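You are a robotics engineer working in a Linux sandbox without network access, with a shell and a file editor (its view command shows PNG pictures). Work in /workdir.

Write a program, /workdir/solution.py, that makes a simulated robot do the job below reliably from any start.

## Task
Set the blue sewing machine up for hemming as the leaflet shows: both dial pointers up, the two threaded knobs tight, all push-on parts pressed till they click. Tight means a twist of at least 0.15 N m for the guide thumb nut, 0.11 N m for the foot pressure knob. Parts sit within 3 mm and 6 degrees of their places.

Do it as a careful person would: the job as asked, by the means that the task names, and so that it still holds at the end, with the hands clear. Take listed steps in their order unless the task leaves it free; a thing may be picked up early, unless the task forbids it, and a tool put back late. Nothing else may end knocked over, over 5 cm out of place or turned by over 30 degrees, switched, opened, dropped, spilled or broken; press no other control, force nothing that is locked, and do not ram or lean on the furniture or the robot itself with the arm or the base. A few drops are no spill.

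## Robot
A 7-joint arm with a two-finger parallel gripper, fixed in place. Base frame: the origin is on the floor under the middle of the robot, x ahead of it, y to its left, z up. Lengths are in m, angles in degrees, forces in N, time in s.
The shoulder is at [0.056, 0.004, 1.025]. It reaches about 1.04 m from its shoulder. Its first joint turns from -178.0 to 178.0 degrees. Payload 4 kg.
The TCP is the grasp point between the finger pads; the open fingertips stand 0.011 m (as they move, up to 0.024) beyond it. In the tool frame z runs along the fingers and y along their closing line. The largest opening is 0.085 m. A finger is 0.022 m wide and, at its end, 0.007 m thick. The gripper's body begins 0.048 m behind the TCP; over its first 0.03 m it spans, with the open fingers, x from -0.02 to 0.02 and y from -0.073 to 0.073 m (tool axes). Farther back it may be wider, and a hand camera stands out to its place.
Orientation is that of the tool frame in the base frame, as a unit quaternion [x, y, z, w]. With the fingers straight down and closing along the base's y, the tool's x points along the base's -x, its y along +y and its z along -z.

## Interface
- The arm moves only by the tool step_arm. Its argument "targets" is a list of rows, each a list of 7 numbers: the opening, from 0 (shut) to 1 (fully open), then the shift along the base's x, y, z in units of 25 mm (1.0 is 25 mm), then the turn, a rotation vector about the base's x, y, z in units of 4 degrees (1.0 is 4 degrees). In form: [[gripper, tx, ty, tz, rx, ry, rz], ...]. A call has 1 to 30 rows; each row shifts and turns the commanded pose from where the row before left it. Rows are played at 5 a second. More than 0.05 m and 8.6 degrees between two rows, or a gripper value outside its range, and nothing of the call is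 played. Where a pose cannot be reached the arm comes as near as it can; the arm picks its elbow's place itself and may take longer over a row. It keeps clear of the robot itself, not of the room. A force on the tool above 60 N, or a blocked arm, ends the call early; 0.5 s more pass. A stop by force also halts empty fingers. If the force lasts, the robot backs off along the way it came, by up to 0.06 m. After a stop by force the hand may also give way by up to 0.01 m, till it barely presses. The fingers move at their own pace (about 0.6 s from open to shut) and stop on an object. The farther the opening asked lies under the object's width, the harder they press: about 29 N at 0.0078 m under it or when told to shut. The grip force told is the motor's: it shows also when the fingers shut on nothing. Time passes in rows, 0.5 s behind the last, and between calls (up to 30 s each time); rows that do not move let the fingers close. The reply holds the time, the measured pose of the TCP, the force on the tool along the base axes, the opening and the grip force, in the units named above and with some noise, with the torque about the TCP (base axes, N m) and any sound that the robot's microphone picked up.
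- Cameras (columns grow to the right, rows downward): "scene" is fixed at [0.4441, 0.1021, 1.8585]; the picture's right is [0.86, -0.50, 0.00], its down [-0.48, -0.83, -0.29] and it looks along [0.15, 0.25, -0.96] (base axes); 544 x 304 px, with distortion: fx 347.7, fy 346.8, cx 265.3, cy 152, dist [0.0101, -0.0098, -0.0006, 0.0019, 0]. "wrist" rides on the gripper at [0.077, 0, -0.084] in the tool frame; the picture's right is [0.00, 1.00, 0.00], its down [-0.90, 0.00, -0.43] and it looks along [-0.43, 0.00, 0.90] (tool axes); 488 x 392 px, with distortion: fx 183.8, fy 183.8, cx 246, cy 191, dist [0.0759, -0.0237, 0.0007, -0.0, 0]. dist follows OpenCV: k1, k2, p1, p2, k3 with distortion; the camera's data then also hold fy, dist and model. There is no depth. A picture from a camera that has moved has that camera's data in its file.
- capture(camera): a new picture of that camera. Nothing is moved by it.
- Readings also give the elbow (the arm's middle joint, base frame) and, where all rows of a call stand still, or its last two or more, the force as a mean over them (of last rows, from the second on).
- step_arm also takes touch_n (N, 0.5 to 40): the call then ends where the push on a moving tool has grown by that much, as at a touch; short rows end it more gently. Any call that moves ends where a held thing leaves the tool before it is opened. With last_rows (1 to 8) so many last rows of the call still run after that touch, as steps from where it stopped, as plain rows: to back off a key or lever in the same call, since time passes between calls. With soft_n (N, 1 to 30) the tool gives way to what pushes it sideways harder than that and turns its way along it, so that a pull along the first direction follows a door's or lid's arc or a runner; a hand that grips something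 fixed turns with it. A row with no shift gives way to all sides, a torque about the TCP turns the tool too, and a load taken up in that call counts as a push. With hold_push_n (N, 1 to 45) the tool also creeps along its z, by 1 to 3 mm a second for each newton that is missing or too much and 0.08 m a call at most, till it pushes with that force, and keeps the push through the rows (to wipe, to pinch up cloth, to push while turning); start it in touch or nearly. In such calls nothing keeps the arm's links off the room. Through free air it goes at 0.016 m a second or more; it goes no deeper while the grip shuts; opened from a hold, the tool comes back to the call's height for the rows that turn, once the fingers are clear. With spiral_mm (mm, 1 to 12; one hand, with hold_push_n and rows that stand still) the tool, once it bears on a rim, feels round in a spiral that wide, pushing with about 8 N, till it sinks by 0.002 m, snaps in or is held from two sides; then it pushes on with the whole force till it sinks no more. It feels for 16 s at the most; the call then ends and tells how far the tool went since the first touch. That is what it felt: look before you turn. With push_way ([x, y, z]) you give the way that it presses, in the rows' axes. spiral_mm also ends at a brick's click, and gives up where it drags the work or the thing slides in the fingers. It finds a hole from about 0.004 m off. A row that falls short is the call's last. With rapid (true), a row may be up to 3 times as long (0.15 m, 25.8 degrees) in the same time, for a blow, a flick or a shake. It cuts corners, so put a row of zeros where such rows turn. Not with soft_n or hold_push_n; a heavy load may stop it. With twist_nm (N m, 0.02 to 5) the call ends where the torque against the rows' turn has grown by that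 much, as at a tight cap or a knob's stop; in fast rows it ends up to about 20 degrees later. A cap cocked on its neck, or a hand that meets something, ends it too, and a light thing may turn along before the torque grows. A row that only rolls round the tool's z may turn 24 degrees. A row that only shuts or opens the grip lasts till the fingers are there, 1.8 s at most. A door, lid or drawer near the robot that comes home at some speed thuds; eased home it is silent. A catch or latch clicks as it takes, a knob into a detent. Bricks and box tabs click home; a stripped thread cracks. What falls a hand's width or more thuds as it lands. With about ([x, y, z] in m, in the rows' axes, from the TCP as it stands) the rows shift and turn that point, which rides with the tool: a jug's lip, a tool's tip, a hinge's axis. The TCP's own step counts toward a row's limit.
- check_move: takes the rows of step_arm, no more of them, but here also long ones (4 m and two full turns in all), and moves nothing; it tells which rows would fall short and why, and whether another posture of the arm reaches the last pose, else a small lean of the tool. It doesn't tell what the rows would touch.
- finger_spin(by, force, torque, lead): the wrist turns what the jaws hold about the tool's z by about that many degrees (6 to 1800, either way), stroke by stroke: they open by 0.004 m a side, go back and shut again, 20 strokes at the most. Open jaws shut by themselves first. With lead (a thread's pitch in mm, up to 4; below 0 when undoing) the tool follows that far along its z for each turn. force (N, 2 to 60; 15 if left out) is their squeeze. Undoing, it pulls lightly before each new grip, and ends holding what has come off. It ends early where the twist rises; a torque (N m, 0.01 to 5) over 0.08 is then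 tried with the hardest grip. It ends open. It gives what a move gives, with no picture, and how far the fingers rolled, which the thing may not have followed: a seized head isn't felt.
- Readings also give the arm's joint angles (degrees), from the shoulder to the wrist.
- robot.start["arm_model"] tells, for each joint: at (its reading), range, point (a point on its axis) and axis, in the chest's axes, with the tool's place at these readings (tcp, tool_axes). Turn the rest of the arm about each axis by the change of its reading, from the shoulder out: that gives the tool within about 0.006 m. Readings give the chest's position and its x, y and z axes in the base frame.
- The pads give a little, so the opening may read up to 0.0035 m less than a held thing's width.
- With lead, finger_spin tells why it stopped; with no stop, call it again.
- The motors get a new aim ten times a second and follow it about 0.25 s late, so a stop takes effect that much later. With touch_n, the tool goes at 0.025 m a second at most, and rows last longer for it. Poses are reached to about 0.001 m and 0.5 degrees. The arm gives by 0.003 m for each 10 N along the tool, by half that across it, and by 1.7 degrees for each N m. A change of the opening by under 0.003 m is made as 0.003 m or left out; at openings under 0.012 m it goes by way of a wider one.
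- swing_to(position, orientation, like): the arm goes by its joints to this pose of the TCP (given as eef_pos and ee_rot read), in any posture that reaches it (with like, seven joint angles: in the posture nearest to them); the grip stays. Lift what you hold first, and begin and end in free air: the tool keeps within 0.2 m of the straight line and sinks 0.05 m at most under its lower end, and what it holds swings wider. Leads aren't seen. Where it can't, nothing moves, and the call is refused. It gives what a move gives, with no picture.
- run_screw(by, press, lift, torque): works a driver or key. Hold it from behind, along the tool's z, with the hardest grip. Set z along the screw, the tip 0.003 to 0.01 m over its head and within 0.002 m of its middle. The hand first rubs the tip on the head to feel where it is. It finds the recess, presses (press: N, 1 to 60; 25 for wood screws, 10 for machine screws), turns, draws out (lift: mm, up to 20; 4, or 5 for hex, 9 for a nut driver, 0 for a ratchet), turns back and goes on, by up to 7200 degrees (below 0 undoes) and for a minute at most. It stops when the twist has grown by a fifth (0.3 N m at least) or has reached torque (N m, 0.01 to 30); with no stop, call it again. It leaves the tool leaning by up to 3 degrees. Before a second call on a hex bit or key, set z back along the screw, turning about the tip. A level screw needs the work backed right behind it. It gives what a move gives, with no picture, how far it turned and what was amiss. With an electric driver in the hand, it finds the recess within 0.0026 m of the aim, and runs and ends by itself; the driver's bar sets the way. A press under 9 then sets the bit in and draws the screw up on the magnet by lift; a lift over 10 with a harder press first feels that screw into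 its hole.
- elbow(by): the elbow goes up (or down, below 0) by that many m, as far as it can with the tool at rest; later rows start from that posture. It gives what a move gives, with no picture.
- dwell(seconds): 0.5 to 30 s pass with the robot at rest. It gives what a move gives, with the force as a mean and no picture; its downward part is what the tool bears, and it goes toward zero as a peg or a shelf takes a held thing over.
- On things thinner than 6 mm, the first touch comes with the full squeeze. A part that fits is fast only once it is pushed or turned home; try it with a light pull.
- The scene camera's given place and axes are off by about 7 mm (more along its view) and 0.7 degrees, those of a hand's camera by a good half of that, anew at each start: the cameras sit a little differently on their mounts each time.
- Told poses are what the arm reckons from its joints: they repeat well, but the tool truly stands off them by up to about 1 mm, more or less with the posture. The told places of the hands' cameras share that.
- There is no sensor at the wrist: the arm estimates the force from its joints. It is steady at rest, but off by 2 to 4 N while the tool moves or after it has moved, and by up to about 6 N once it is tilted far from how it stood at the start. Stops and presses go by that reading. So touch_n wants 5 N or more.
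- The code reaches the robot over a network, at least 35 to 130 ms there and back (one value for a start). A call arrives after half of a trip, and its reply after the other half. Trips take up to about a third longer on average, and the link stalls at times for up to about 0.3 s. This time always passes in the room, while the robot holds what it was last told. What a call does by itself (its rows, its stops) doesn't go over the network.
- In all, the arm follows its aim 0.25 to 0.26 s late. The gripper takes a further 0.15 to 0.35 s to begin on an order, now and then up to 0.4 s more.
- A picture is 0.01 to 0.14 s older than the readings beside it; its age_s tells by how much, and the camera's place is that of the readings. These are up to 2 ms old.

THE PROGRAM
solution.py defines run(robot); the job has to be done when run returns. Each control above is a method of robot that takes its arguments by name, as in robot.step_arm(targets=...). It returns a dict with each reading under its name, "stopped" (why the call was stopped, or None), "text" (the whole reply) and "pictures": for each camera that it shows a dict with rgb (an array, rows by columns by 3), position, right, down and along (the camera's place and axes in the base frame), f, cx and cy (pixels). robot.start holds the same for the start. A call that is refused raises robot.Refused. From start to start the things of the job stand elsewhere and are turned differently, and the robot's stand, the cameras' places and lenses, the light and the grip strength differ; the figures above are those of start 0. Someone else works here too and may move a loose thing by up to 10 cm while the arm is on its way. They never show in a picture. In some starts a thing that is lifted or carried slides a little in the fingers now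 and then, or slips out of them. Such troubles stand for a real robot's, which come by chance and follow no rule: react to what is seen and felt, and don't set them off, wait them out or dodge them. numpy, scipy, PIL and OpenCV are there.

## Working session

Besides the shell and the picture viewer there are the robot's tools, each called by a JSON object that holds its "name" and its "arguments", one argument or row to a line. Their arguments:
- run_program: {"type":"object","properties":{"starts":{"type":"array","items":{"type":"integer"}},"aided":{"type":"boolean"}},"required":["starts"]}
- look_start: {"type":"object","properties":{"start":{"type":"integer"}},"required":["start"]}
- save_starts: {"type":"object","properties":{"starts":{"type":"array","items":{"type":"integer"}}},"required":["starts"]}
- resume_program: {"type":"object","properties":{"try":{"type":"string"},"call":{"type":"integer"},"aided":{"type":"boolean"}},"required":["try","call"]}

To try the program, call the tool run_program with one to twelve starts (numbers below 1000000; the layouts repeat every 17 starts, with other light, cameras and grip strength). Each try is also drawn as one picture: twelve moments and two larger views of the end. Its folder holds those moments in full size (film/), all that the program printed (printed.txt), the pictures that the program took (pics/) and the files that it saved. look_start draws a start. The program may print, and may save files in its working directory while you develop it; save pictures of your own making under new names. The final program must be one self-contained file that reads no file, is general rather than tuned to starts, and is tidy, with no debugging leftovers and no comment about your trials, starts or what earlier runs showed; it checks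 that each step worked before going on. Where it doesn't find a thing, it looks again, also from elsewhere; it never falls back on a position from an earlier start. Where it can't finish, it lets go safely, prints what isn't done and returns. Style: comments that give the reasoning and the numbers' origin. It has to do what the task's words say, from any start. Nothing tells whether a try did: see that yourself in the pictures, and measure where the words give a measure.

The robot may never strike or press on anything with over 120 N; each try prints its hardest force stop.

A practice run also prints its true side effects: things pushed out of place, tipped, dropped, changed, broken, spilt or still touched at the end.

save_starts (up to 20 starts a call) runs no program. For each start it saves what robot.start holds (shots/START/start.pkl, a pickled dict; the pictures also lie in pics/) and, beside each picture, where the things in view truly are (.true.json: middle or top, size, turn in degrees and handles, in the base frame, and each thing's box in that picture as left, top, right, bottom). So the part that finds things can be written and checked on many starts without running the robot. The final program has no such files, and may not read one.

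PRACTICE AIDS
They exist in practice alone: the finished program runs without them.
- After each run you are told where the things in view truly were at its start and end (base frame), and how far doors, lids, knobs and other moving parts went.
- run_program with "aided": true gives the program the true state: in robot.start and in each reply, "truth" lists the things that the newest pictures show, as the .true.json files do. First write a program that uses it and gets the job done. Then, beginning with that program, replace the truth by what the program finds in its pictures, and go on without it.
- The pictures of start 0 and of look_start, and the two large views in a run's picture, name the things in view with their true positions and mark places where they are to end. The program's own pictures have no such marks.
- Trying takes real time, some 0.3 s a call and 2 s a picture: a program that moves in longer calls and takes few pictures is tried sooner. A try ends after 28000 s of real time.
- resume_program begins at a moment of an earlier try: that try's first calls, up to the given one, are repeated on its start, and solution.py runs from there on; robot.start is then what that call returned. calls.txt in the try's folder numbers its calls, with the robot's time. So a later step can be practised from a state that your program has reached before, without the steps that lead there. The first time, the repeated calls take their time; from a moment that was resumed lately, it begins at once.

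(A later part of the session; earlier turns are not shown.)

View /workdir/runs/003_start0/film.png

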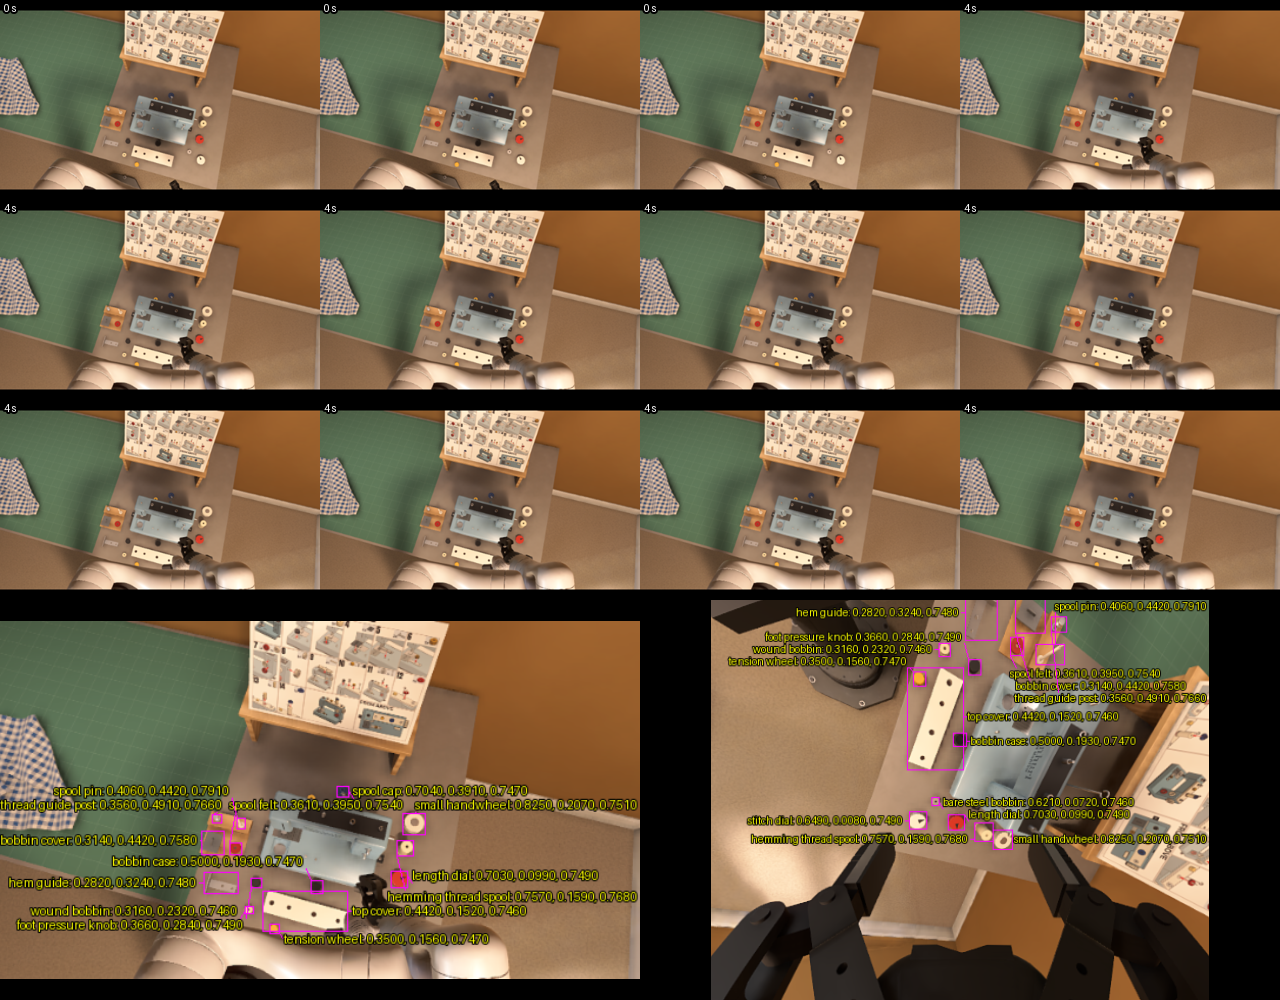

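```bash
cd /workdir; cat > dev/kin.py <<'EOF'
import numpy as np, cv2, pickle
from scipy.spatial.transform import Rotation as Rot
def unit(v):
    v=np.asarray(v,float); return v/np.linalg.norm(v)
def rot(axis,deg):
    k=unit(axis); a=np.radians(deg)
    K=np.array([[0,-k[2],k[1]],[k[2],0,-k[0]],[-k[1],k[0],0]])
    return np.eye(3)+np.sin(a)*K+(1-np.cos(a))*K@K
class Kin:
    def __init__(s,start):
        m=start['arm_model']; s.o=np.array(start['chest position'])
        s.at=np.array(m['at']); s.rng=np.array(m['range']); s.pt=np.array(m['point'])+s.o
        s.ax=np.array([unit(a) for a in m['axis']]); s.tcp=np.array(m['tcp'])+s.o
        u,_,v=np.linalg.svd(np.array(m['tool_axes']).T); s.R0=u@v
    def fk(s,q):
        R=np.eye(3); t=np.zeros(3); pts=[]; axs=[]
        for i in range(7):
            pts.append(R@s.pt[i]+t); axs.append(R@s.ax[i])
            Ri=rot(s.ax[i],q[i]-s.at[i]); t=t+R@(s.pt[i]-Ri@s.pt[i]); R=R@Ri
        return R@s.tcp+t,R@s.R0,np.array(pts),np.array(axs)
    def ik(s,p,R,q0,it=60,center=0.0):
        q=np.array(q0,float); mid=s.rng.mean(1); half=(s.rng[:,1]-s.rng[:,0])/2
        for k in range(it):
            P,Q,pts,axs=s.fk(q)
            e=np.r_[p-P,0.3*Rot.from_matrix(R@Q.T).as_rotvec()]
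            J=np.vstack([np.cross(axs,P-pts).T,0.3*axs.T])
            Ji=J.T@np.linalg.inv(J@J.T+1e-4*np.eye(6))
            dq=Ji@e
            if center and k<it-8:
                u=(q-mid)/half
                dq+=(np.eye(7)-Ji@J)@(-center*u**5)
            elif np.linalg.norm(e)<2e-4: break
            dq*=min(1,0.4/max(1e-9,np.abs(dq).max()))
            q=np.clip(q+np.degrees(dq),s.rng[:,0],s.rng[:,1])
        return q,np.linalg.norm(e)
    def margin(s,q): return np.minimum(q-s.rng[:,0],s.rng[:,1]-q)
    def best(s,p,R):
        az=np.degrees(np.arctan2(p[1],p[0]-0.056)); out=[]
        for q3 in (0,-40,40):
          for q5 in (0,-90,90):
            for q7 in (-100,100):
                q,e=s.ik(p,R,[az,30,q3,80,q5,60,q7],it=30,center=0.3)
                if e<1e-3:
                    el=s.fk(q)[2][3][2]
                    out.append((min(s.margin(q).min(),25)+100*el,q))
        return max(out,key=lambda x:x[0])[1] if out else None
EOF
cat > dev/base.py <<'EOF'
CAMP=np.array([0.077,0,-0.084]); CAMR=np.array([[0,1,0],[-0.902,0,-0.431],[-0.431,0,0.902]]).T
class Arm:
    def __init__(s,robot):
        s.r=robot; s.last=robot.start; s.p,s.R=s.meas(); s.g=1.0
        s.k=Kin(robot.start) if 'arm_model' in robot.start else None
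    def meas(s):
        return np.array(s.last['eef_pos']),Rot.from_quat(s.last['ee_rot']).as_matrix()
    def rows(s,p,R,v=0.04,w=8.0,g=None):
        d=np.asarray(p)-s.p; rv=Rot.from_matrix(R@s.R.T).as_rotvec(degrees=True)
        n=int(max(1,np.ceil(np.linalg.norm(d)/v),np.ceil(np.linalg.norm(rv)/w)))
        return [[s.g if g is None else g,*(d/n/0.025),*(rv/n/4)] for _ in range(n)]
    def go(s,p,R=None,v=0.04,w=8.0,g=None,**kw):
        if R is None: R=s.R
        if g is not None: s.g=g
        rows=s.rows(p,R,v,w)
        for i in range(0,len(rows),30):
            s.last=s.r.step_arm(targets=[[float(x) for x in r] for r in rows[i:i+30]],**kw)
            if s.last['stopped'] or 'out of reach' in s.last['text']:
                print('STOP',s.last['stopped'],s.last['text']); s.p,s.R=s.meas(); return s.last
        s.p=np.array(p,float); s.R=R
        e=np.linalg.norm(s.meas()[0]-s.p)
        if e>0.003: print('off',e,s.last['text'])
        return s.last
    def swing(s,p,R,like=None):
        if like is None: like=s.k.best(p,R)
        kw={} if like is None else {'like':[float(x) for x in like]}
        s.last=s.r.swing_to(position=[float(x) for x in p],orientation=[float(x) for x in Rot.from_matrix(R).as_quat()],**kw)
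        print('swing',None if like is None else np.round(like),s.last['joint angles'],s.last['time_s'])
        s.p=np.array(p,float); s.R=R
        return s.last
def cam_pose(eye,target,up=(0,0,-1)):
    z=unit(np.array(target)-eye); x=unit(np.cross(z,up)); y=np.cross(z,x)
    R=np.array([x,y,z]).T@CAMR.T
    u,_,v=np.linalg.svd(R); R=u@v
    return np.array(eye)-R@CAMP,R
EOF
cat > dev/e1.py <<'EOF'
def run(robot):
    a=Arm(robot)
    c=np.array([0.53,0.30,0.0]); ux=unit([1,-1,0]); uy=unit([1,1,0]); uz=np.array([0,0,1.])
    M=lambda x,y,z: c+x*ux+y*uy+z*uz
    for eye,t in [(M(0,-0.1,1.3),M(0,0.3,1.0)),(M(0,0.03,1.25),M(0,0.35,1.0)),(M(0.1,0.03,1.25),M(0.1,0.35,1.0))]:
        p,R=cam_pose(eye,t,(0,0,1))
        a.swing(p,R)
        r=robot.capture(camera='wrist')
    print(r.keys(), a.last['text'])
    robot.capture(camera='scene')
EOF
cat dev/kin.py dev/base.py dev/e1.py > solution.py
python3 -c "
from solution import *
import time
st=pickle.load(open('shots/0/start.pkl','rb'))
k=Kin(st); print(k.fk([-158.6, -25.6, -118.2, 60.1, -38.5, 117.3, -175.4])[0], Rot.from_matrix(k.fk([-158.6, -25.6, -118.2, 60.1, -38.5, 117.3, -175.4])[1]).as_quat())
print(np.round(k.fk(np.zeros(7))[2],4),np.round(k.fk(np.zeros(7))[3],3),np.round(k.fk(np.zeros(7))[0],4),np.round(k.fk(np.zeros(7))[1],3))
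c=np.array([0.53,0.30,0.0]); ux=unit([1,-1,0]); uy=unit([1,1,0]); uz=np.array([0,0,1.])
M=lambda x,y,z: c+x*ux+y*uy+z*uz
t=time.time()
p,R=cam_pose(M(0,0.03,1.25),M(0,0.35,1.0),(0,0,1)); print(p,R,k.best(p,R),time.time()-t)
"
```

```text
[0.47361284 0.02526161 1.19104385] [ 0.17931242  0.97103566  0.14741576 -0.05661626]
[[ 6.0200e-02  0.0000e+00  8.9630e-01]
 [ 6.0100e-02 -5.4000e-03  1.0247e+00]
 [ 6.0200e-02 -1.1800e-02  1.2351e+00]
 [ 6.0200e-02 -5.4000e-03  1.4454e+00]
 [ 6.0200e-02  1.0000e-03  1.6539e+00]
 [ 6.0200e-02  1.2000e-03  1.7597e+00]
 [ 6.0200e-02  1.4000e-03  1.9272e+00]] [[ 0.  0.  1.]
 [ 0.  1.  0.]
 [-0. -0. -1.]
 [-0.  1. -0.]
 [-0. -0. -1.]
 [-0.  1. -0.]
 [-0.  0. -1.]] [6.0200e-02 1.4000e-03 2.0692e+00] [[-1.  0.  0.]
 [-0. -1. -0.]
 [ 0. -0.  1.]]
[0.59746492 0.36746492 1.15669106] [[ 1.52551874e-01  7.07106781e-01  6.90454869e-01]
 [ 1.52551874e-01 -7.07106781e-01  6.90454869e-01]
 [ 9.76450639e-01  1.77011846e-16 -2.15740929e-01]] [ 29.78996996  16.4218261    5.73279882 114.20319778  38.78490215
 -34.11949169 -30.64927172] 0.10614395141601562
```

{"name": "run_program", "arguments": {
  "starts": [0]
}}

```text
start 0: the program crashed; ended at 0 s after 1 calls; force stops 0; side effects: none; picture: runs/004_start0/film.png
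truly, at the start (base frame, m): bobbin case middle [0.5, 0.193, 0.747], turned -52.0 degrees; wound bobbin middle [0.316, 0.232, 0.746], turned -114.0 degrees; hem guide middle [0.282, 0.324, 0.748], turned -43.0 degrees; top cover middle [0.442, 0.152, 0.746], turned -45.0 degrees; spool felt middle [0.361, 0.395, 0.754], turned -45.0 degrees; hemming thread spool middle [0.757, 0.159, 0.768], turned -158.0 degrees; bare steel bobbin middle [0.621, 0.072, 0.746], turned 153.0 degrees; bobbin cover middle [0.314, 0.442, 0.758], turned -45.0 degrees; guide thumb nut middle [0.614, 0.414, 0.745], turned -27.0 degrees; stitch dial middle [0.649, 0.008, 0.749], turned -11.0 degrees; length dial middle [0.703, 0.099, 0.749], turned -109.0 degrees; small handwheel middle [0.825, 0.207, 0.751], turned 77.0 degrees; foot pressure knob middle [0.366, 0.284, 0.749], turned -101.0 degrees; thread guide post middle [0.356, 0.491, 0.766], turned -45.0 degrees; tension wheel middle [0.35, 0.156, 0.747], turned 55.0 degrees; spool pin middle [0.406, 0.442, 0.791], turned -45.0 degrees
truly, at the end (base frame, m): bobbin case middle [0.5, 0.193, 0.747], turned -52.0 degrees; wound bobbin middle [0.316, 0.232, 0.746], turned -114.0 degrees; hem guide middle [0.282, 0.324, 0.748], turned -43.0 degrees; top cover middle [0.442, 0.152, 0.746], turned -45.0 degrees; spool felt middle [0.361, 0.395, 0.754], turned -45.0 degrees; hemming thread spool middle [0.757, 0.159, 0.768], turned -158.0 degrees; bare steel bobbin middle [0.621, 0.072, 0.746], turned 153.0 degrees; bobbin cover middle [0.314, 0.442, 0.758], turned -45.0 degrees; guide thumb nut middle [0.614, 0.414, 0.745], turned -27.0 degrees; stitch dial middle [0.649, 0.008, 0.749], turned -11.0 degrees; length dial middle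 [0.703, 0.099, 0.749], turned -109.0 degrees; small handwheel middle [0.825, 0.207, 0.751], turned 77.0 degrees; foot pressure knob middle [0.366, 0.284, 0.749], turned -101.0 degrees; thread guide post middle [0.356, 0.491, 0.766], turned -45.0 degrees; tension wheel middle [0.35, 0.156, 0.747], turned 55.0 degrees; spool pin middle [0.406, 0.442, 0.791], turned -45.0 degrees
Traceback (most recent call last):
  File "solution.py", line 88, in run
    a.swing(p,R)
    ~~~~~~~^^^^^
  File "solution.py", line 73, in swing
    s.last=s.r.swing_to(position=[float(x) for x in p],orientation=[float(x) for x in Rot.from_matrix(R).as_quat()],**kw)
           ~~~~~~~~~~~~^^^^^^^^^^^^^^^^^^^^^^^^^^^^^^^^^^^^^^^^^^^^^^^^^^^^^^^^^^^^^^^^^^^^^^^^^^^^^^^^^^^^^^^^^^^^^^^^^^
Refused: it found no way there; nothing moved
```

```bash
cd /workdir; python3 - <<'EOF'
import re
s=open('dev/base.py').read()
s=s.replace("def cam_pose","""    def joints(s,q,n=1):
        q0=np.array(s.last['joint angles'])
        for i in range(1,n+1):
            qi=q0+(np.array(q)-q0)*i/n
            p,R=s.k.fk(qi)[:2]
            s.swing(p,R,qi)
    def home(s,az,q7=0):
        s.joints([az,0,0,80,0,100,q7],2)
def cam_pose""")
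open('dev/base.py','w').write(s)
s=open('dev/e1.py').read()
s=s.replace("    for eye","    a.home(20,-90)\n    a.joints([20,-10,0,110,0,30,0])\n    for eye")
open('dev/e1.py','w').write(s)
EOF
cat dev/kin.py dev/base.py dev/e1.py > solution.py
python3 -c "
from solution import *
for i in (0,7,10):
  st=pickle.load(open(f'shots/{i}/start.pkl','rb'))
  k=Kin(st); q0=k.at; q1=np.array([20,0,0,80,0,100,-90])
  for t in np.linspace(0,1,7): print(np.round(k.fk(q0+(q1-q0)*t)[0],3),np.round(k.fk(q0+(q1-q0)*t)[1][:,2],2))
print(k.fk([20,-10,0,110,0,30,0])[:2])
"
```

```text
[ 0.458 -0.042  1.089] [ 0. -0. -1.]
[0.423 0.023 1.157] [ 0.11 -0.06 -0.99]
[0.379 0.058 1.206] [ 0.2  -0.03 -0.98]
[0.347 0.067 1.232] [ 0.22  0.04 -0.97]
[0.336 0.069 1.234] [ 0.18  0.09 -0.98]
[0.341 0.08  1.217] [ 0.08  0.09 -0.99]
[0.351 0.107 1.191] [-0. -0. -1.]
[ 0.372 -0.054  1.176] [ 0. -0. -1.]
[ 0.35  -0.012  1.21 ] [ 0.08 -0.02 -1.  ]
[0.329 0.011 1.231] [ 0.14  0.   -0.99]
[0.321 0.024 1.238] [ 0.14  0.05 -0.99]
[0.327 0.039 1.231] [ 0.11  0.08 -0.99]
[0.34  0.066 1.214] [ 0.05  0.07 -1.  ]
[0.35  0.107 1.191] [ 0. -0. -1.]
[0.449 0.12  1.111] [ 0.  0. -1.]
[0.433 0.12  1.113] [-0.02 -0.06 -1.  ]
[0.418 0.119 1.121] [-0.04 -0.09 -0.99]
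[0.402 0.117 1.134] [-0.04 -0.11 -0.99]
[0.385 0.115 1.151] [-0.03 -0.1  -1.  ]
[0.368 0.112 1.171] [-0.02 -0.06 -1.  ]
[0.35  0.107 1.191] [-0. -0. -1.]
(array([0.50457633, 0.1632161 , 1.18566022]), array([[ 6.04079869e-01,  3.42006370e-01,  7.19804942e-01],
       [ 2.19925663e-01, -9.39697630e-01,  2.61918055e-01],
       [ 7.65976641e-01,  8.41546849e-05, -6.42868399e-01]]))
```

{"name": "run_program", "arguments": {
  "starts": [0]
}}

```text
start 0: the program crashed; ended at 0 s after 1 calls; force stops 0; side effects: none; picture: runs/005_start0/film.png
truly, at the start (base frame, m): bobbin case middle [0.5, 0.193, 0.747], turned -52.0 degrees; wound bobbin middle [0.316, 0.232, 0.746], turned -114.0 degrees; hem guide middle [0.282, 0.324, 0.748], turned -43.0 degrees; top cover middle [0.442, 0.152, 0.746], turned -45.0 degrees; spool felt middle [0.361, 0.395, 0.754], turned -45.0 degrees; hemming thread spool middle [0.757, 0.159, 0.768], turned -158.0 degrees; bare steel bobbin middle [0.621, 0.072, 0.746], turned 153.0 degrees; bobbin cover middle [0.314, 0.442, 0.758], turned -45.0 degrees; guide thumb nut middle [0.614, 0.414, 0.745], turned -27.0 degrees; stitch dial middle [0.649, 0.008, 0.749], turned -11.0 degrees; length dial middle [0.703, 0.099, 0.749], turned -109.0 degrees; small handwheel middle [0.825, 0.207, 0.751], turned 77.0 degrees; foot pressure knob middle [0.366, 0.284, 0.749], turned -101.0 degrees; thread guide post middle [0.356, 0.491, 0.766], turned -45.0 degrees; tension wheel middle [0.35, 0.156, 0.747], turned 55.0 degrees; spool pin middle [0.406, 0.442, 0.791], turned -45.0 degrees
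truly, at the end (base frame, m): bobbin case middle [0.5, 0.193, 0.747], turned -52.0 degrees; wound bobbin middle [0.316, 0.232, 0.746], turned -114.0 degrees; hem guide middle [0.282, 0.324, 0.748], turned -43.0 degrees; top cover middle [0.442, 0.152, 0.746], turned -45.0 degrees; spool felt middle [0.361, 0.395, 0.754], turned -45.0 degrees; hemming thread spool middle [0.757, 0.159, 0.768], turned -158.0 degrees; bare steel bobbin middle [0.621, 0.072, 0.746], turned 153.0 degrees; bobbin cover middle [0.314, 0.442, 0.758], turned -45.0 degrees; guide thumb nut middle [0.614, 0.414, 0.745], turned -27.0 degrees; stitch dial middle [0.649, 0.008, 0.749], turned -11.0 degrees; length dial middle [0.703, 0.099, 0.749], turned -109.0 degrees; small handwheel middle [0.825, 0.207, 0.751], turned 77.0 degrees; foot pressure knob middle [0.366, 0.284, 0.749], turned -101.0 degrees; thread guide post middle [0.356, 0.491, 0.766], turned -45.0 degrees; tension wheel middle [0.35, 0.156, 0.747], turned 55.0 degrees; spool pin middle [0.406, 0.442, 0.791], turned -45.0 degrees
Traceback (most recent call last):
  File "solution.py", line 94, in run
    a.home(20,-90)
    ~~~~~~^^^^^^^^
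  File "solution.py", line 84, in home
    s.joints([az,0,0,80,0,100,q7],2)
    ~~~~~~~~^^^^^^^^^^^^^^^^^^^^^^^^
  File "solution.py", line 82, in joints
    s.swing(p,R,qi)
    ~~~~~~~^^^^^^^^
  File "solution.py", line 73, in swing
    s.last=s.r.swing_to(position=[float(x) for x in p],orientation=[float(x) for x in Rot.from_matrix(R).as_quat()],**kw)
           ~~~~~~~~~~~~^^^^^^^^^^^^^^^^^^^^^^^^^^^^^^^^^^^^^^^^^^^^^^^^^^^^^^^^^^^^^^^^^^^^^^^^^^^^^^^^^^^^^^^^^^^^^^^^^^
Refused: it found no way there; nothing moved
```

```bash
cd /workdir; cat > dev/e2.py <<'EOF'
def run(robot):
    a=Arm(robot)
    q0=np.array(a.last['joint angles']); q1=np.array([20,0,0,80,0,100,-90])
    for t in (0.02,0.05,0.1,0.2,0.3,0.4,0.5,0.6,0.8,1.0):
        qi=q0+(q1-q0)*t
        p,R=a.k.fk(qi)[:2]
        try:
            a.swing(p,R,qi)
        except robot.Refused as e:
            print(t,'refused',e)
            try:
                r=robot.swing_to(position=[float(x) for x in p],orientation=[float(x) for x in Rot.from_matrix(R).as_quat()])
                print('nolike',r['text'])
            except robot.Refused as e: print('also')
    print(a.last['text'])
EOF
cat dev/kin.py dev/base.py dev/e2.py > solution.py
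```

```text
(no output)
```

{"name": "run_program", "arguments": {
  "starts": [0]
}}

```text
start 0: the program ran to its end; ended at 18 s after 13 calls; force stops 0; side effects: none; picture: runs/006_start0/film.png
truly, at the start (base frame, m): bobbin case middle [0.5, 0.193, 0.747], turned -52.0 degrees; wound bobbin middle [0.316, 0.232, 0.746], turned -114.0 degrees; hem guide middle [0.282, 0.324, 0.748], turned -43.0 degrees; top cover middle [0.442, 0.152, 0.746], turned -45.0 degrees; spool felt middle [0.361, 0.395, 0.754], turned -45.0 degrees; hemming thread spool middle [0.757, 0.159, 0.768], turned -158.0 degrees; bare steel bobbin middle [0.621, 0.072, 0.746], turned 153.0 degrees; bobbin cover middle [0.314, 0.442, 0.758], turned -45.0 degrees; guide thumb nut middle [0.614, 0.414, 0.745], turned -27.0 degrees; stitch dial middle [0.649, 0.008, 0.749], turned -11.0 degrees; length dial middle [0.703, 0.099, 0.749], turned -109.0 degrees; small handwheel middle [0.825, 0.207, 0.751], turned 77.0 degrees; foot pressure knob middle [0.366, 0.284, 0.749], turned -101.0 degrees; thread guide post middle [0.356, 0.491, 0.766], turned -45.0 degrees; tension wheel middle [0.35, 0.156, 0.747], turned 55.0 degrees; spool pin middle [0.406, 0.442, 0.791], turned -45.0 degrees
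truly, at the end (base frame, m): bobbin case middle [0.5, 0.193, 0.747], turned -52.0 degrees; wound bobbin middle [0.316, 0.232, 0.746], turned -114.0 degrees; hem guide middle [0.282, 0.324, 0.748], turned -43.0 degrees; top cover middle [0.442, 0.152, 0.746], turned -45.0 degrees; spool felt middle [0.361, 0.395, 0.754], turned -45.0 degrees; hemming thread spool middle [0.757, 0.159, 0.768], turned -158.0 degrees; bare steel bobbin middle [0.621, 0.072, 0.746], turned 153.0 degrees; bobbin cover middle [0.314, 0.442, 0.758], turned -45.0 degrees; stitch dial middle [0.649, 0.008, 0.749], turned -11.0 degrees; length dial middle [0.703, 0.099, 0.749], turned -109.0 degrees; small handwheel middle [0.825, 0.207, 0.751], turned 77.0 degrees; foot pressure knob middle [0.366, 0.284, 0.749], turned -101.0 degrees; thread guide post middle [0.356, 0.491, 0.766], turned -45.0 degrees; tension wheel middle [0.35, 0.156, 0.747], turned 55.0 degrees; spool pin middle [0.406, 0.442, 0.791], turned -45.0 degrees; spool cap middle [0.704, 0.391, 0.747], turned 150.0 degrees
swing [-134.  -34.  -87.   83.  -34.   96. -134.] [-134.0, -33.7, -87.2, 83.3, -33.8, 95.9, -134.9] 0.9
swing [-129.  -33.  -84.   83.  -33.   96. -133.] [-129.5, -33.1, -83.6, 83.4, -33.6, 96.5, -132.4] 1.8
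swing [-122.  -31.  -80.   83.  -31.   96. -131.] [-121.6, -30.4, -80.7, 83.1, -30.7, 96.1, -131.6] 2.9
swing [-106.  -28.  -71.   83.  -28.   97. -126.] [-106.2, -28.0, -70.6, 82.6, -28.2, 97.3, -125.8] 4.3
swing [ -90.  -24.  -62.   82.  -24.   97. -122.] [-89.6, -24.3, -61.5, 82.7, -24.5, 97.0, -121.5] 5.8
0.4 refused it found no way there; nothing moved
nolike time_s: 8.1
eef_pos: [0.3644, 0.064, 1.2193]
ee_rot: [-0.394, 0.912, -0.047, 0.101]
wrist_force: [0.8, 1.0, -0.4]
torque: [-0.03, 0.1, -0.05]
finger_gap: 0.0851
finger_force: 0.0
joint angles: [-102.7, -37.9, -44.4, 82.3, -40.6, 113.4, -90.7]
elbow: [0.11, 0.257, 1.3538]
chest position: [0.0002, -0.0, 1.0247]
chest axes: [[1.0, 0.0, 0.0], [0.0, 1.0, 0.0], [0.0, 0.0, 1.0]]
0.5 refused it found no way there; nothing moved
nolike time_s: 9.2
eef_pos: [0.3466, 0.0679, 1.232]
ee_rot: [-0.476, 0.872, -0.036, 0.109]
wrist_force: [-0.7, 0.0, 0.3]
torque: [-0.02, -0.02, -0.11]
finger_gap: 0.0851
finger_force: 0.2
joint angles: [-95.6, -33.5, -43.3, 81.8, -37.7, 112.8, -84.8]
elbow: [0.0759, 0.2352, 1.3729]
chest position: [0.0002, -0.0, 1.0247]
chest axes: [[1.0, 0.0, 0.0], [0.0, 1.0, 0.0], [0.0, 0.0, 1.0]]
0.6 refused it found no way there; nothing moved
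nolike time_s: 10.6
eef_pos: [0.3378, 0.068, 1.2357]
ee_rot: [-0.554, 0.825, -0.026, 0.107]
wrist_force: [1.0, 0.9, -0.3]
torque: [-0.2, 0.16, -0.11]
finger_gap: 0.0851
finger_force: 0.0
joint angles: [-96.9, -33.1, -42.3, 81.4, -38.4, 115.7, -72.9]
elbow: [0.0811, 0.232, 1.3751]
chest position: [0.0002, -0.0, 1.0247]
chest axes: [[1.0, 0.0, 0.0], [0.0, 1.0, 0.0], [0.0, 0.0, 1.0]]
swing [-11.  -7. -18.  81.  -7.  99. -99.] [-11.5, -6.8, -17.8, 80.6, -7.0, 99.2, -99.1] 15.7
swing [ 20.   0.   0.  80.   0. 100. -90.] [10.9, 0.1, -9.0, 79.9, -0.1, 99.8, -90.1] 17.8
time_s: 17.8
eef_pos: [0.3502, 0.1071, 1.1905]
ee_rot: [0.818, -0.575, 0.0, -0.001]
wrist_force: [-0.4, 0.8, 0.4]
torque: [-0.11, -0.08, -0.07]
finger_gap: 0.0851
finger_force: 0.0
joint angles: [10.9, 0.1, -9.0, 79.9, -0.1, 99.8, -90.1]
elbow: [0.0611, -0.005, 1.4458]
chest position: [0.0002, -0.0, 1.0247]
chest axes: [[1.0, 0.0, 0.0], [0.0, 1.0, 0.0], [0.0, 0.0, 1.0]]
```

```bash
cd /workdir; sed -i 's/s.joints(\[az,0,0,80,0,100,q7\],2)/s.joints([az,10,0,75,0,95,q7],1)/' dev/base.py; sed -i 's/a.joints(\[20,-10,0,110,0,30,0\])/a.joints([20,5,0,100,0,30,0])/' dev/e1.py; cat dev/kin.py dev/base.py dev/e1.py > solution.py
```

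```text
(no output)
```

{"name": "run_program", "arguments": {
  "starts": [0]
}}

```text
start 0: the program crashed; ended at 13 s after 3 calls; force stops 0; side effects: none; picture: runs/007_start0/film.png
truly, at the start (base frame, m): bobbin case middle [0.5, 0.193, 0.747], turned -52.0 degrees; wound bobbin middle [0.316, 0.232, 0.746], turned -114.0 degrees; hem guide middle [0.282, 0.324, 0.748], turned -43.0 degrees; top cover middle [0.442, 0.152, 0.746], turned -45.0 degrees; spool felt middle [0.361, 0.395, 0.754], turned -45.0 degrees; hemming thread spool middle [0.757, 0.159, 0.768], turned -158.0 degrees; bare steel bobbin middle [0.621, 0.072, 0.746], turned 153.0 degrees; bobbin cover middle [0.314, 0.442, 0.758], turned -45.0 degrees; guide thumb nut middle [0.614, 0.414, 0.745], turned -27.0 degrees; stitch dial middle [0.649, 0.008, 0.749], turned -11.0 degrees; length dial middle [0.703, 0.099, 0.749], turned -109.0 degrees; small handwheel middle [0.825, 0.207, 0.751], turned 77.0 degrees; foot pressure knob middle [0.366, 0.284, 0.749], turned -101.0 degrees; thread guide post middle [0.356, 0.491, 0.766], turned -45.0 degrees; tension wheel middle [0.35, 0.156, 0.747], turned 55.0 degrees; spool pin middle [0.406, 0.442, 0.791], turned -45.0 degrees
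truly, at the end (base frame, m): bobbin case middle [0.5, 0.193, 0.747], turned -52.0 degrees; hem guide middle [0.282, 0.324, 0.748], turned -43.0 degrees; top cover middle [0.442, 0.152, 0.746], turned -45.0 degrees; spool felt middle [0.361, 0.395, 0.754], turned -45.0 degrees; hemming thread spool middle [0.757, 0.159, 0.768], turned -158.0 degrees; bare steel bobbin middle [0.621, 0.072, 0.746], turned 153.0 degrees; bobbin cover middle [0.314, 0.442, 0.758], turned -45.0 degrees; stitch dial middle [0.649, 0.008, 0.749], turned -11.0 degrees; length dial middle [0.703, 0.099, 0.749], turned -109.0 degrees; small handwheel middle [0.825, 0.207, 0.751], turned 77.0 degrees; foot pressure knob middle [0.366, 0.284, 0.749], turned -101.0 degrees; thread guide post middle [0.356, 0.491, 0.766], turned -45.0 degrees; spool pin middle [0.406, 0.442, 0.791], turned -45.0 degrees; spool cap middle [0.704, 0.391, 0.747], turned 150.0 degrees
swing [ 20.  10.   0.  75.   0.  95. -90.] [19.8, 9.9, 0.1, 75.1, -0.3, 94.9, -90.0] 8.1
swing [ 20.   5.   0. 100.   0.  30.   0.] [16.2, 5.3, -4.2, 99.6, 1.3, 30.4, -1.3] 13.3
Traceback (most recent call last):
  File "solution.py", line 98, in run
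    a.swing(p,R)
    ~~~~~~~^^^^^
  File "solution.py", line 73, in swing
    s.last=s.r.swing_to(position=[float(x) for x in p],orientation=[float(x) for x in Rot.from_matrix(R).as_quat()],**kw)
           ~~~~~~~~~~~~^^^^^^^^^^^^^^^^^^^^^^^^^^^^^^^^^^^^^^^^^^^^^^^^^^^^^^^^^^^^^^^^^^^^^^^^^^^^^^^^^^^^^^^^^^^^^^^^^^
Refused: it found no way there; nothing moved
```

```bash
cd /workdir; cat > dev/e1.py <<'EOF'
def run(robot):
    a=Arm(robot)
    c=np.array([0.53,0.30,0.0]); ux=unit([1,-1,0]); uy=unit([1,1,0]); uz=np.array([0,0,1.])
    M=lambda x,y,z: c+x*ux+y*uy+z*uz
    a.home(20,150)
    for eye,t in [(M(0,-0.05,1.25),M(0,0.1,1.0)),(M(0,0.1,1.28),M(0,0.35,1.0)),(M(0.12,0.1,1.28),M(0.12,0.35,1.0)),(M(-0.12,0.1,1.28),M(-0.12,0.35,1.0))]:
        p,R=cam_pose(eye,t)
        try: a.swing(p,R)
        except robot.Refused as e: print(e,a.k.best(p,R))
        r=robot.capture(camera='wrist')
    print(r.keys(), a.last['text'])
    robot.capture(camera='scene')
EOF
cat dev/kin.py dev/base.py dev/e1.py > solution.py
```

```text
(no output)
```

{"name": "run_program", "arguments": {
  "starts": [0]
}}

```text
start 0: the program ran to its end; ended at 34 s after 10 calls; force stops 0; side effects: none; picture: runs/008_start0/film.png
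truly, at the start (base frame, m): bobbin case middle [0.5, 0.193, 0.747], turned -52.0 degrees; wound bobbin middle [0.316, 0.232, 0.746], turned -114.0 degrees; hem guide middle [0.282, 0.324, 0.748], turned -43.0 degrees; top cover middle [0.442, 0.152, 0.746], turned -45.0 degrees; spool felt middle [0.361, 0.395, 0.754], turned -45.0 degrees; hemming thread spool middle [0.757, 0.159, 0.768], turned -158.0 degrees; bare steel bobbin middle [0.621, 0.072, 0.746], turned 153.0 degrees; bobbin cover middle [0.314, 0.442, 0.758], turned -45.0 degrees; guide thumb nut middle [0.614, 0.414, 0.745], turned -27.0 degrees; stitch dial middle [0.649, 0.008, 0.749], turned -11.0 degrees; length dial middle [0.703, 0.099, 0.749], turned -109.0 degrees; small handwheel middle [0.825, 0.207, 0.751], turned 77.0 degrees; foot pressure knob middle [0.366, 0.284, 0.749], turned -101.0 degrees; thread guide post middle [0.356, 0.491, 0.766], turned -45.0 degrees; tension wheel middle [0.35, 0.156, 0.747], turned 55.0 degrees; spool pin middle [0.406, 0.442, 0.791], turned -45.0 degrees
truly, at the end (base frame, m): bobbin case middle [0.5, 0.193, 0.747], turned -52.0 degrees; wound bobbin middle [0.316, 0.232, 0.746], turned -114.0 degrees; hem guide middle [0.282, 0.324, 0.748], turned -43.0 degrees; top cover middle [0.442, 0.152, 0.746], turned -45.0 degrees; spool felt middle [0.361, 0.395, 0.754], turned -45.0 degrees; hemming thread spool middle [0.757, 0.159, 0.768], turned -158.0 degrees; bare steel bobbin middle [0.621, 0.072, 0.746], turned 153.0 degrees; bobbin cover middle [0.314, 0.442, 0.758], turned -45.0 degrees; stitch dial middle [0.649, 0.008, 0.749], turned -11.0 degrees; length dial middle [0.703, 0.099, 0.749], turned -109.0 degrees; small handwheel middle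 [0.825, 0.207, 0.751], turned 77.0 degrees; foot pressure knob middle [0.366, 0.284, 0.749], turned -101.0 degrees; thread guide post middle [0.356, 0.491, 0.766], turned -45.0 degrees; tension wheel middle [0.35, 0.156, 0.747], turned 55.0 degrees; spool pin middle [0.406, 0.442, 0.791], turned -45.0 degrees; spool cap middle [0.704, 0.391, 0.747], turned 150.0 degrees
swing [ 20.  10.   0.  75.   0.  95. 150.] [15.9, 10.3, -5.1, 74.8, 0.8, 95.2, 149.0] 15.2
swing [  33.   43.    3.   19.   -3.  113. -168.] [33.9, 42.2, 7.5, 20.2, -7.2, 112.3, -166.5] 31.9
it found no way there; nothing moved None
it found no way there; nothing moved None
it found no way there; nothing moved None
dict_keys(['stopped', 'text', 'taken', 'pictures']) time_s: 31.9
eef_pos: [0.5544, 0.3244, 1.1741]
ee_rot: [-0.383, 0.922, 0.019, 0.045]
wrist_force: [0.1, 1.0, -0.2]
torque: [-0.06, 0.06, -0.1]
finger_gap: 0.0851
finger_force: 0.0
joint angles: [33.9, 42.2, 7.5, 20.2, -7.2, 112.3, -166.5]
elbow: [0.298, 0.1541, 1.3361]
chest position: [0.0002, -0.0, 1.0247]
chest axes: [[1.0, 0.0, 0.0], [0.0, 1.0, 0.0], [0.0, 0.0, 1.0]]
```

```bash
cd /workdir; ls runs/008_start0/pics; python3 -c "
import cv2
a=cv2.imread('runs/008_start0/pics/003_wrist.png')
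cv2.imwrite('v/a.png',cv2.resize(a[::-1,::-1],None,fx=2.5,fy=2.5,interpolation=cv2.INTER_CUBIC))"
```

```text
000_scene.json
000_scene.png
000_wrist.json
000_wrist.png
005_wrist.json
005_wrist.png
007_wrist.json
007_wrist.png
009_wrist.json
009_wrist.png
011_wrist.json
011_wrist.png
012_scene.json
012_scene.png[ WARN:0@0.015] global loadsave.cpp:275 findDecoder imread_('runs/008_start0/pics/003_wrist.png'): can't open/read file: check file path/integrity
Traceback (most recent call last):
  File "<string>", line 4, in <module>
    cv2.imwrite('v/a.png',cv2.resize(a[::-1,::-1],None,fx=2.5,fy=2.5,interpolation=cv2.INTER_CUBIC))
                                     ~^^^^^^^^^^^
TypeError: 'NoneType' object is not subscriptable
```

View /workdir/v/a.png

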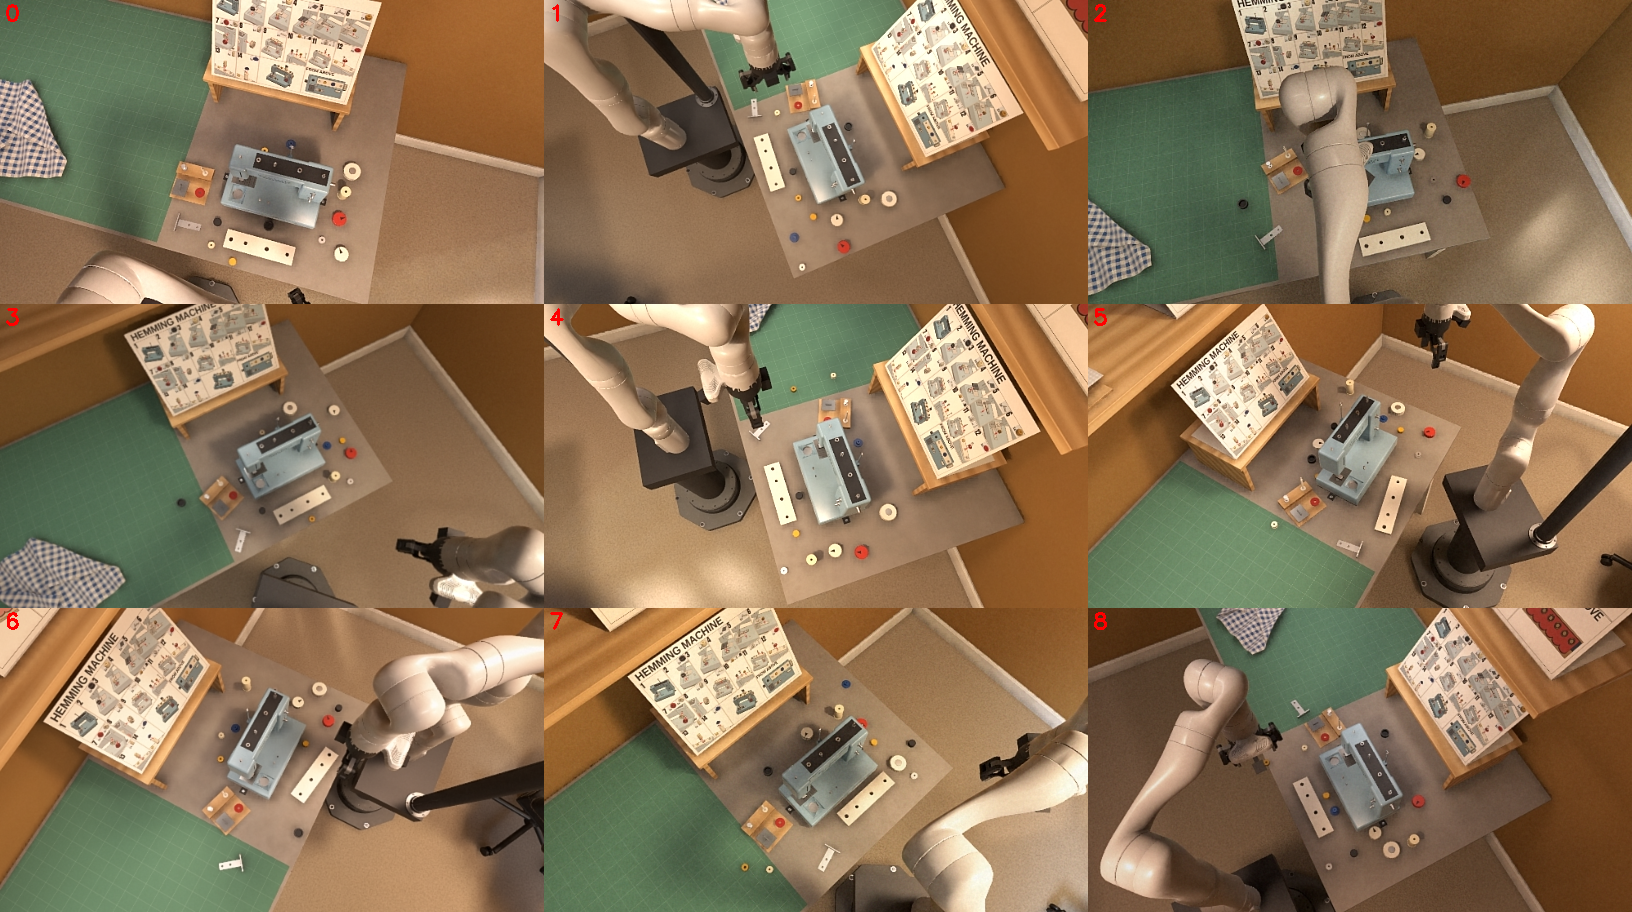

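```bash
cd /workdir; python3 -c "
import cv2
a=cv2.imread('runs/008_start0/pics/005_wrist.png')
cv2.imwrite('v/a.png',cv2.resize(a[::-1,::-1],None,fx=2,fy=2,interpolation=cv2.INTER_CUBIC))"; cat runs/008_start0/pics/005_wrist.json
```

```text
{"position": [0.4935, 0.2646, 1.2491], "right": [-0.7082, 0.706, -0.0005], "down": [0.6044, 0.6067, 0.5163], "along": [0.3649, 0.3653, -0.8563], "f": 183.8, "cx": 246.0, "cy": 191.0, "fy": 183.8, "dist": [0.0759, -0.0237, 0.0007, -0.0, 0], "model": "radial", "age_s": 0.045}
```

View /workdir/v/a.png

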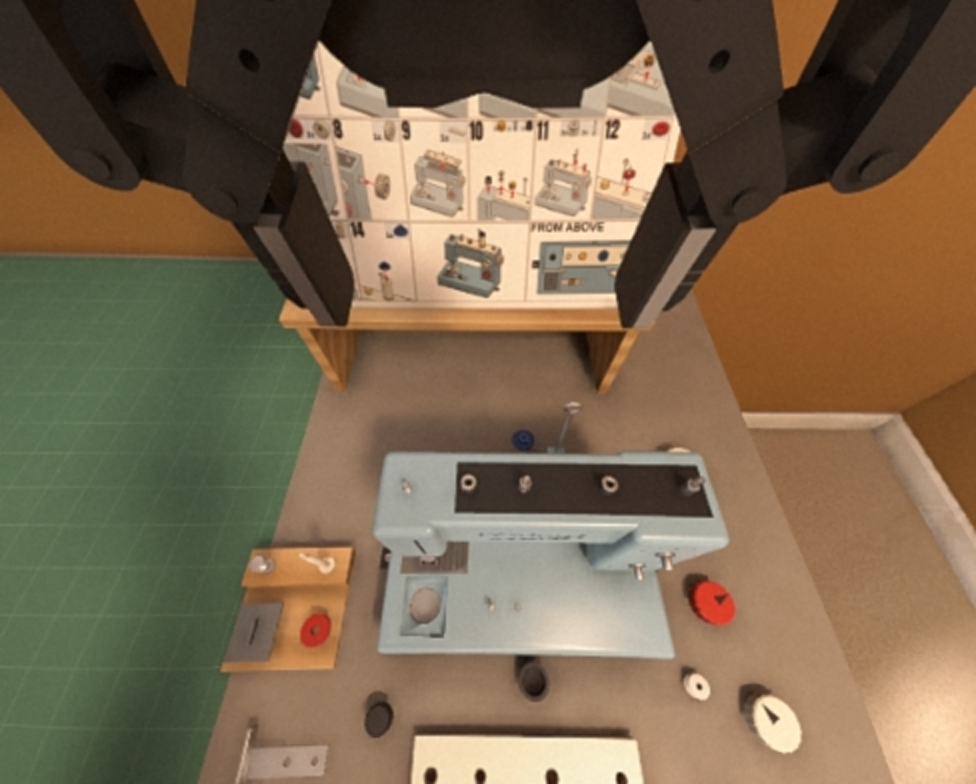

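```bash
cd /workdir; cat > dev/vis.py <<'EOF'
import json,cv2,numpy as np
def load(path):
    j=json.load(open(path+'.json')); j={k:(np.array(v) if isinstance(v,list) else v) for k,v in j.items()}
    j['rgb']=cv2.imread(path+'.png')[:,:,::-1].copy(); return j
def KD(c): return np.array([[c['f'],0,c['cx']],[0,c['fy'],c['cy']],[0,0,1.]]),np.array(c['dist'],float)
def RC(c): return np.array([c['right'],c['down'],c['along']],float)
def ray(c,uv):
    K,D=KD(c); n=cv2.undistortPoints(np.array(uv,float).reshape(-1,1,2),K,D).reshape(-1,2)
    d=np.c_[n,np.ones(len(n))]@RC(c); return d/np.linalg.norm(d,axis=1)[:,None]
def proj(c,P):
    P=np.asarray(P,float); q=(P-c['position'])@RC(c).T
    x,y=q[...,0]/q[...,2],q[...,1]/q[...,2]; k1,k2,p1,p2,k3=c['dist']; r=np.minimum(x*x+y*y,3.5); s=1+k1*r+k2*r*r
    return np.stack([c['f']*(x*s+2*p1*x*y+p2*(r+2*x*x))+c['cx'],c['fy']*(y*s+p1*(r+2*y*y)+2*p2*x*y)+c['cy']],-1)
def tri(obs):
    A=np.zeros((3,3));b=np.zeros(3)
    for c,uv in obs:
        d=ray(c,uv)[0]; P=np.eye(3)-np.outer(d,d); A+=P; b+=P@c['position']
    return np.linalg.solve(A,b)
def rect(c,o,u,v,w,h,res):
    X,Y=np.meshgrid(np.arange(w)*res,np.arange(h)*res)
    uv=proj(c,o+X[...,None]*u+Y[...,None]*v).astype(np.float32)
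    return cv2.remap(c['rgb'],uv[...,0],uv[...,1],cv2.INTER_CUBIC)
def save(n,im): cv2.imwrite(n,np.ascontiguousarray(im[:,:,::-1]))
EOF
python3 -c "
import sys; sys.path.insert(0,'dev')
from vis import *
w=load('runs/008_start0/pics/005_wrist'); s=load('shots/0/pics/000_scene')
c=np.array([0.53,0.30,0.0]); B=np.array([[.7071,-.7071,0],[.7071,.7071,0],[0,0,1]])
for a,b in [((415,300),(430,328)),((530,222),(625,265)),((468,120),(555,130)),((280,322),(213,318)),((469,483),(434,638)),((610,484),(598,681)),((426,605),(348,776))]:
    P=tri([(w,(487-a[0]/2,391-a[1]/2)),(s,(150+b[0]/4,b[1]/4))]); print(np.round(B@(P-c),3))
"
```

```text
[-0.074  0.273  0.939]
[0.055 0.326 0.999]
[-0.01   0.364  1.076]
[-0.23   0.245  0.93 ]
[-0.008  0.047  0.946]
[0.111 0.049 0.936]
[-0.067 -0.028  0.716]
```

```bash
cd /workdir; cat > dev/e1.py <<'EOF'
def run(robot):
    a=Arm(robot)
    c=np.array([0.53,0.30,0.0]); ux=unit([1,-1,0]); uy=unit([1,1,0]); uz=np.array([0,0,1.])
    M=lambda x,y,z: c+x*ux+y*uy+z*uz
    a.home(20,-30)
    first=True
    for s in (0.26,0.175,0.09):
      for x in ((-0.15,-0.05,0.05,0.15) if s!=0.175 else (0.15,0.05,-0.05,-0.15)):
        t=M(x,0.273+0.55*s,0.94+0.83*s)
        eye=t+0.165*(-uy*0.74+uz*0.67)
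        p,R=cam_pose(eye,t,(0,0,1))
        if first:
            a.swing(p-0.1*R[:,2],R); first=False
        a.go(p,R)
        r=robot.capture(camera='wrist')
    robot.capture(camera='scene')
EOF
cat dev/kin.py dev/base.py dev/e1.py > solution.py
```

```text
(no output)
```

{"name": "run_program", "arguments": {
  "starts": [0]
}}

```text
start 0: the program ran to its end; ended at 33 s after 27 calls; force stops 0; side effects: none; picture: runs/009_start0/film.png
truly, at the start (base frame, m): bobbin case middle [0.5, 0.193, 0.747], turned -52.0 degrees; wound bobbin middle [0.316, 0.232, 0.746], turned -114.0 degrees; hem guide middle [0.282, 0.324, 0.748], turned -43.0 degrees; top cover middle [0.442, 0.152, 0.746], turned -45.0 degrees; spool felt middle [0.361, 0.395, 0.754], turned -45.0 degrees; hemming thread spool middle [0.757, 0.159, 0.768], turned -158.0 degrees; bare steel bobbin middle [0.621, 0.072, 0.746], turned 153.0 degrees; bobbin cover middle [0.314, 0.442, 0.758], turned -45.0 degrees; guide thumb nut middle [0.614, 0.414, 0.745], turned -27.0 degrees; stitch dial middle [0.649, 0.008, 0.749], turned -11.0 degrees; length dial middle [0.703, 0.099, 0.749], turned -109.0 degrees; small handwheel middle [0.825, 0.207, 0.751], turned 77.0 degrees; foot pressure knob middle [0.366, 0.284, 0.749], turned -101.0 degrees; thread guide post middle [0.356, 0.491, 0.766], turned -45.0 degrees; tension wheel middle [0.35, 0.156, 0.747], turned 55.0 degrees; spool pin middle [0.406, 0.442, 0.791], turned -45.0 degrees
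truly, at the end (base frame, m): bobbin case middle [0.5, 0.193, 0.747], turned -52.0 degrees; wound bobbin middle [0.316, 0.232, 0.746], turned -114.0 degrees; hem guide middle [0.282, 0.324, 0.748], turned -43.0 degrees; top cover middle [0.442, 0.152, 0.746], turned -45.0 degrees; spool felt middle [0.361, 0.395, 0.754], turned -45.0 degrees; hemming thread spool middle [0.757, 0.159, 0.768], turned -158.0 degrees; bobbin cover middle [0.314, 0.442, 0.758], turned -45.0 degrees; stitch dial middle [0.649, 0.008, 0.749], turned -11.0 degrees; length dial middle [0.703, 0.099, 0.749], turned -109.0 degrees; small handwheel middle [0.825, 0.207, 0.751], turned 77.0 degrees; foot pressure knob middle [0.366, 0.284, 0.749], turned -101.0 degrees; thread guide post middle [0.356, 0.491, 0.766], turned -45.0 degrees; tension wheel middle [0.35, 0.156, 0.747], turned 55.0 degrees; spool pin middle [0.406, 0.442, 0.791], turned -45.0 degrees; spool cap middle [0.704, 0.391, 0.747], turned 150.0 degrees; leaflet middle [0.788, 0.585, 1.043], turned -44.0 degrees
swing [ 20.  10.   0.  75.   0.  95. -30.] [17.8, 10.3, -2.8, 74.7, 0.4, 95.3, -30.7] 8.2
swing [ 45.  30.  -5.  80. -59.  -6.  60.] [46.4, 29.9, -2.9, 79.6, -54.7, -4.8, 54.8] 14.1
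```

```bash
cd /workdir; ls runs/009_start0/pics | grep png | tr '\n' ' '; python3 -c "
import cv2,glob,numpy as np
f=sorted(glob.glob('runs/009_start0/pics/*wrist.png'))[1:]
for r in range(3):
    g=f[r*4:r*4+4]
    if r==1: g=g[::-1]
    ims=[cv2.resize(cv2.imread(x)[105:255,155:340],None,fx=4.5,fy=4.5,interpolation=cv2.INTER_LANCZOS4) for x in g]
    cv2.imwrite(f'v/r{r}.png',np.vstack([np.hstack(ims[:2]),np.hstack(ims[2:])]))
"
```

```text
000_scene.png 000_wrist.png 006_wrist.png 008_wrist.png 010_wrist.png 013_wrist.png 015_wrist.png 017_wrist.png 019_wrist.png 022_wrist.png 024_wrist.png 026_wrist.png 028_wrist.png 031_wrist.png 032_scene.png 
```

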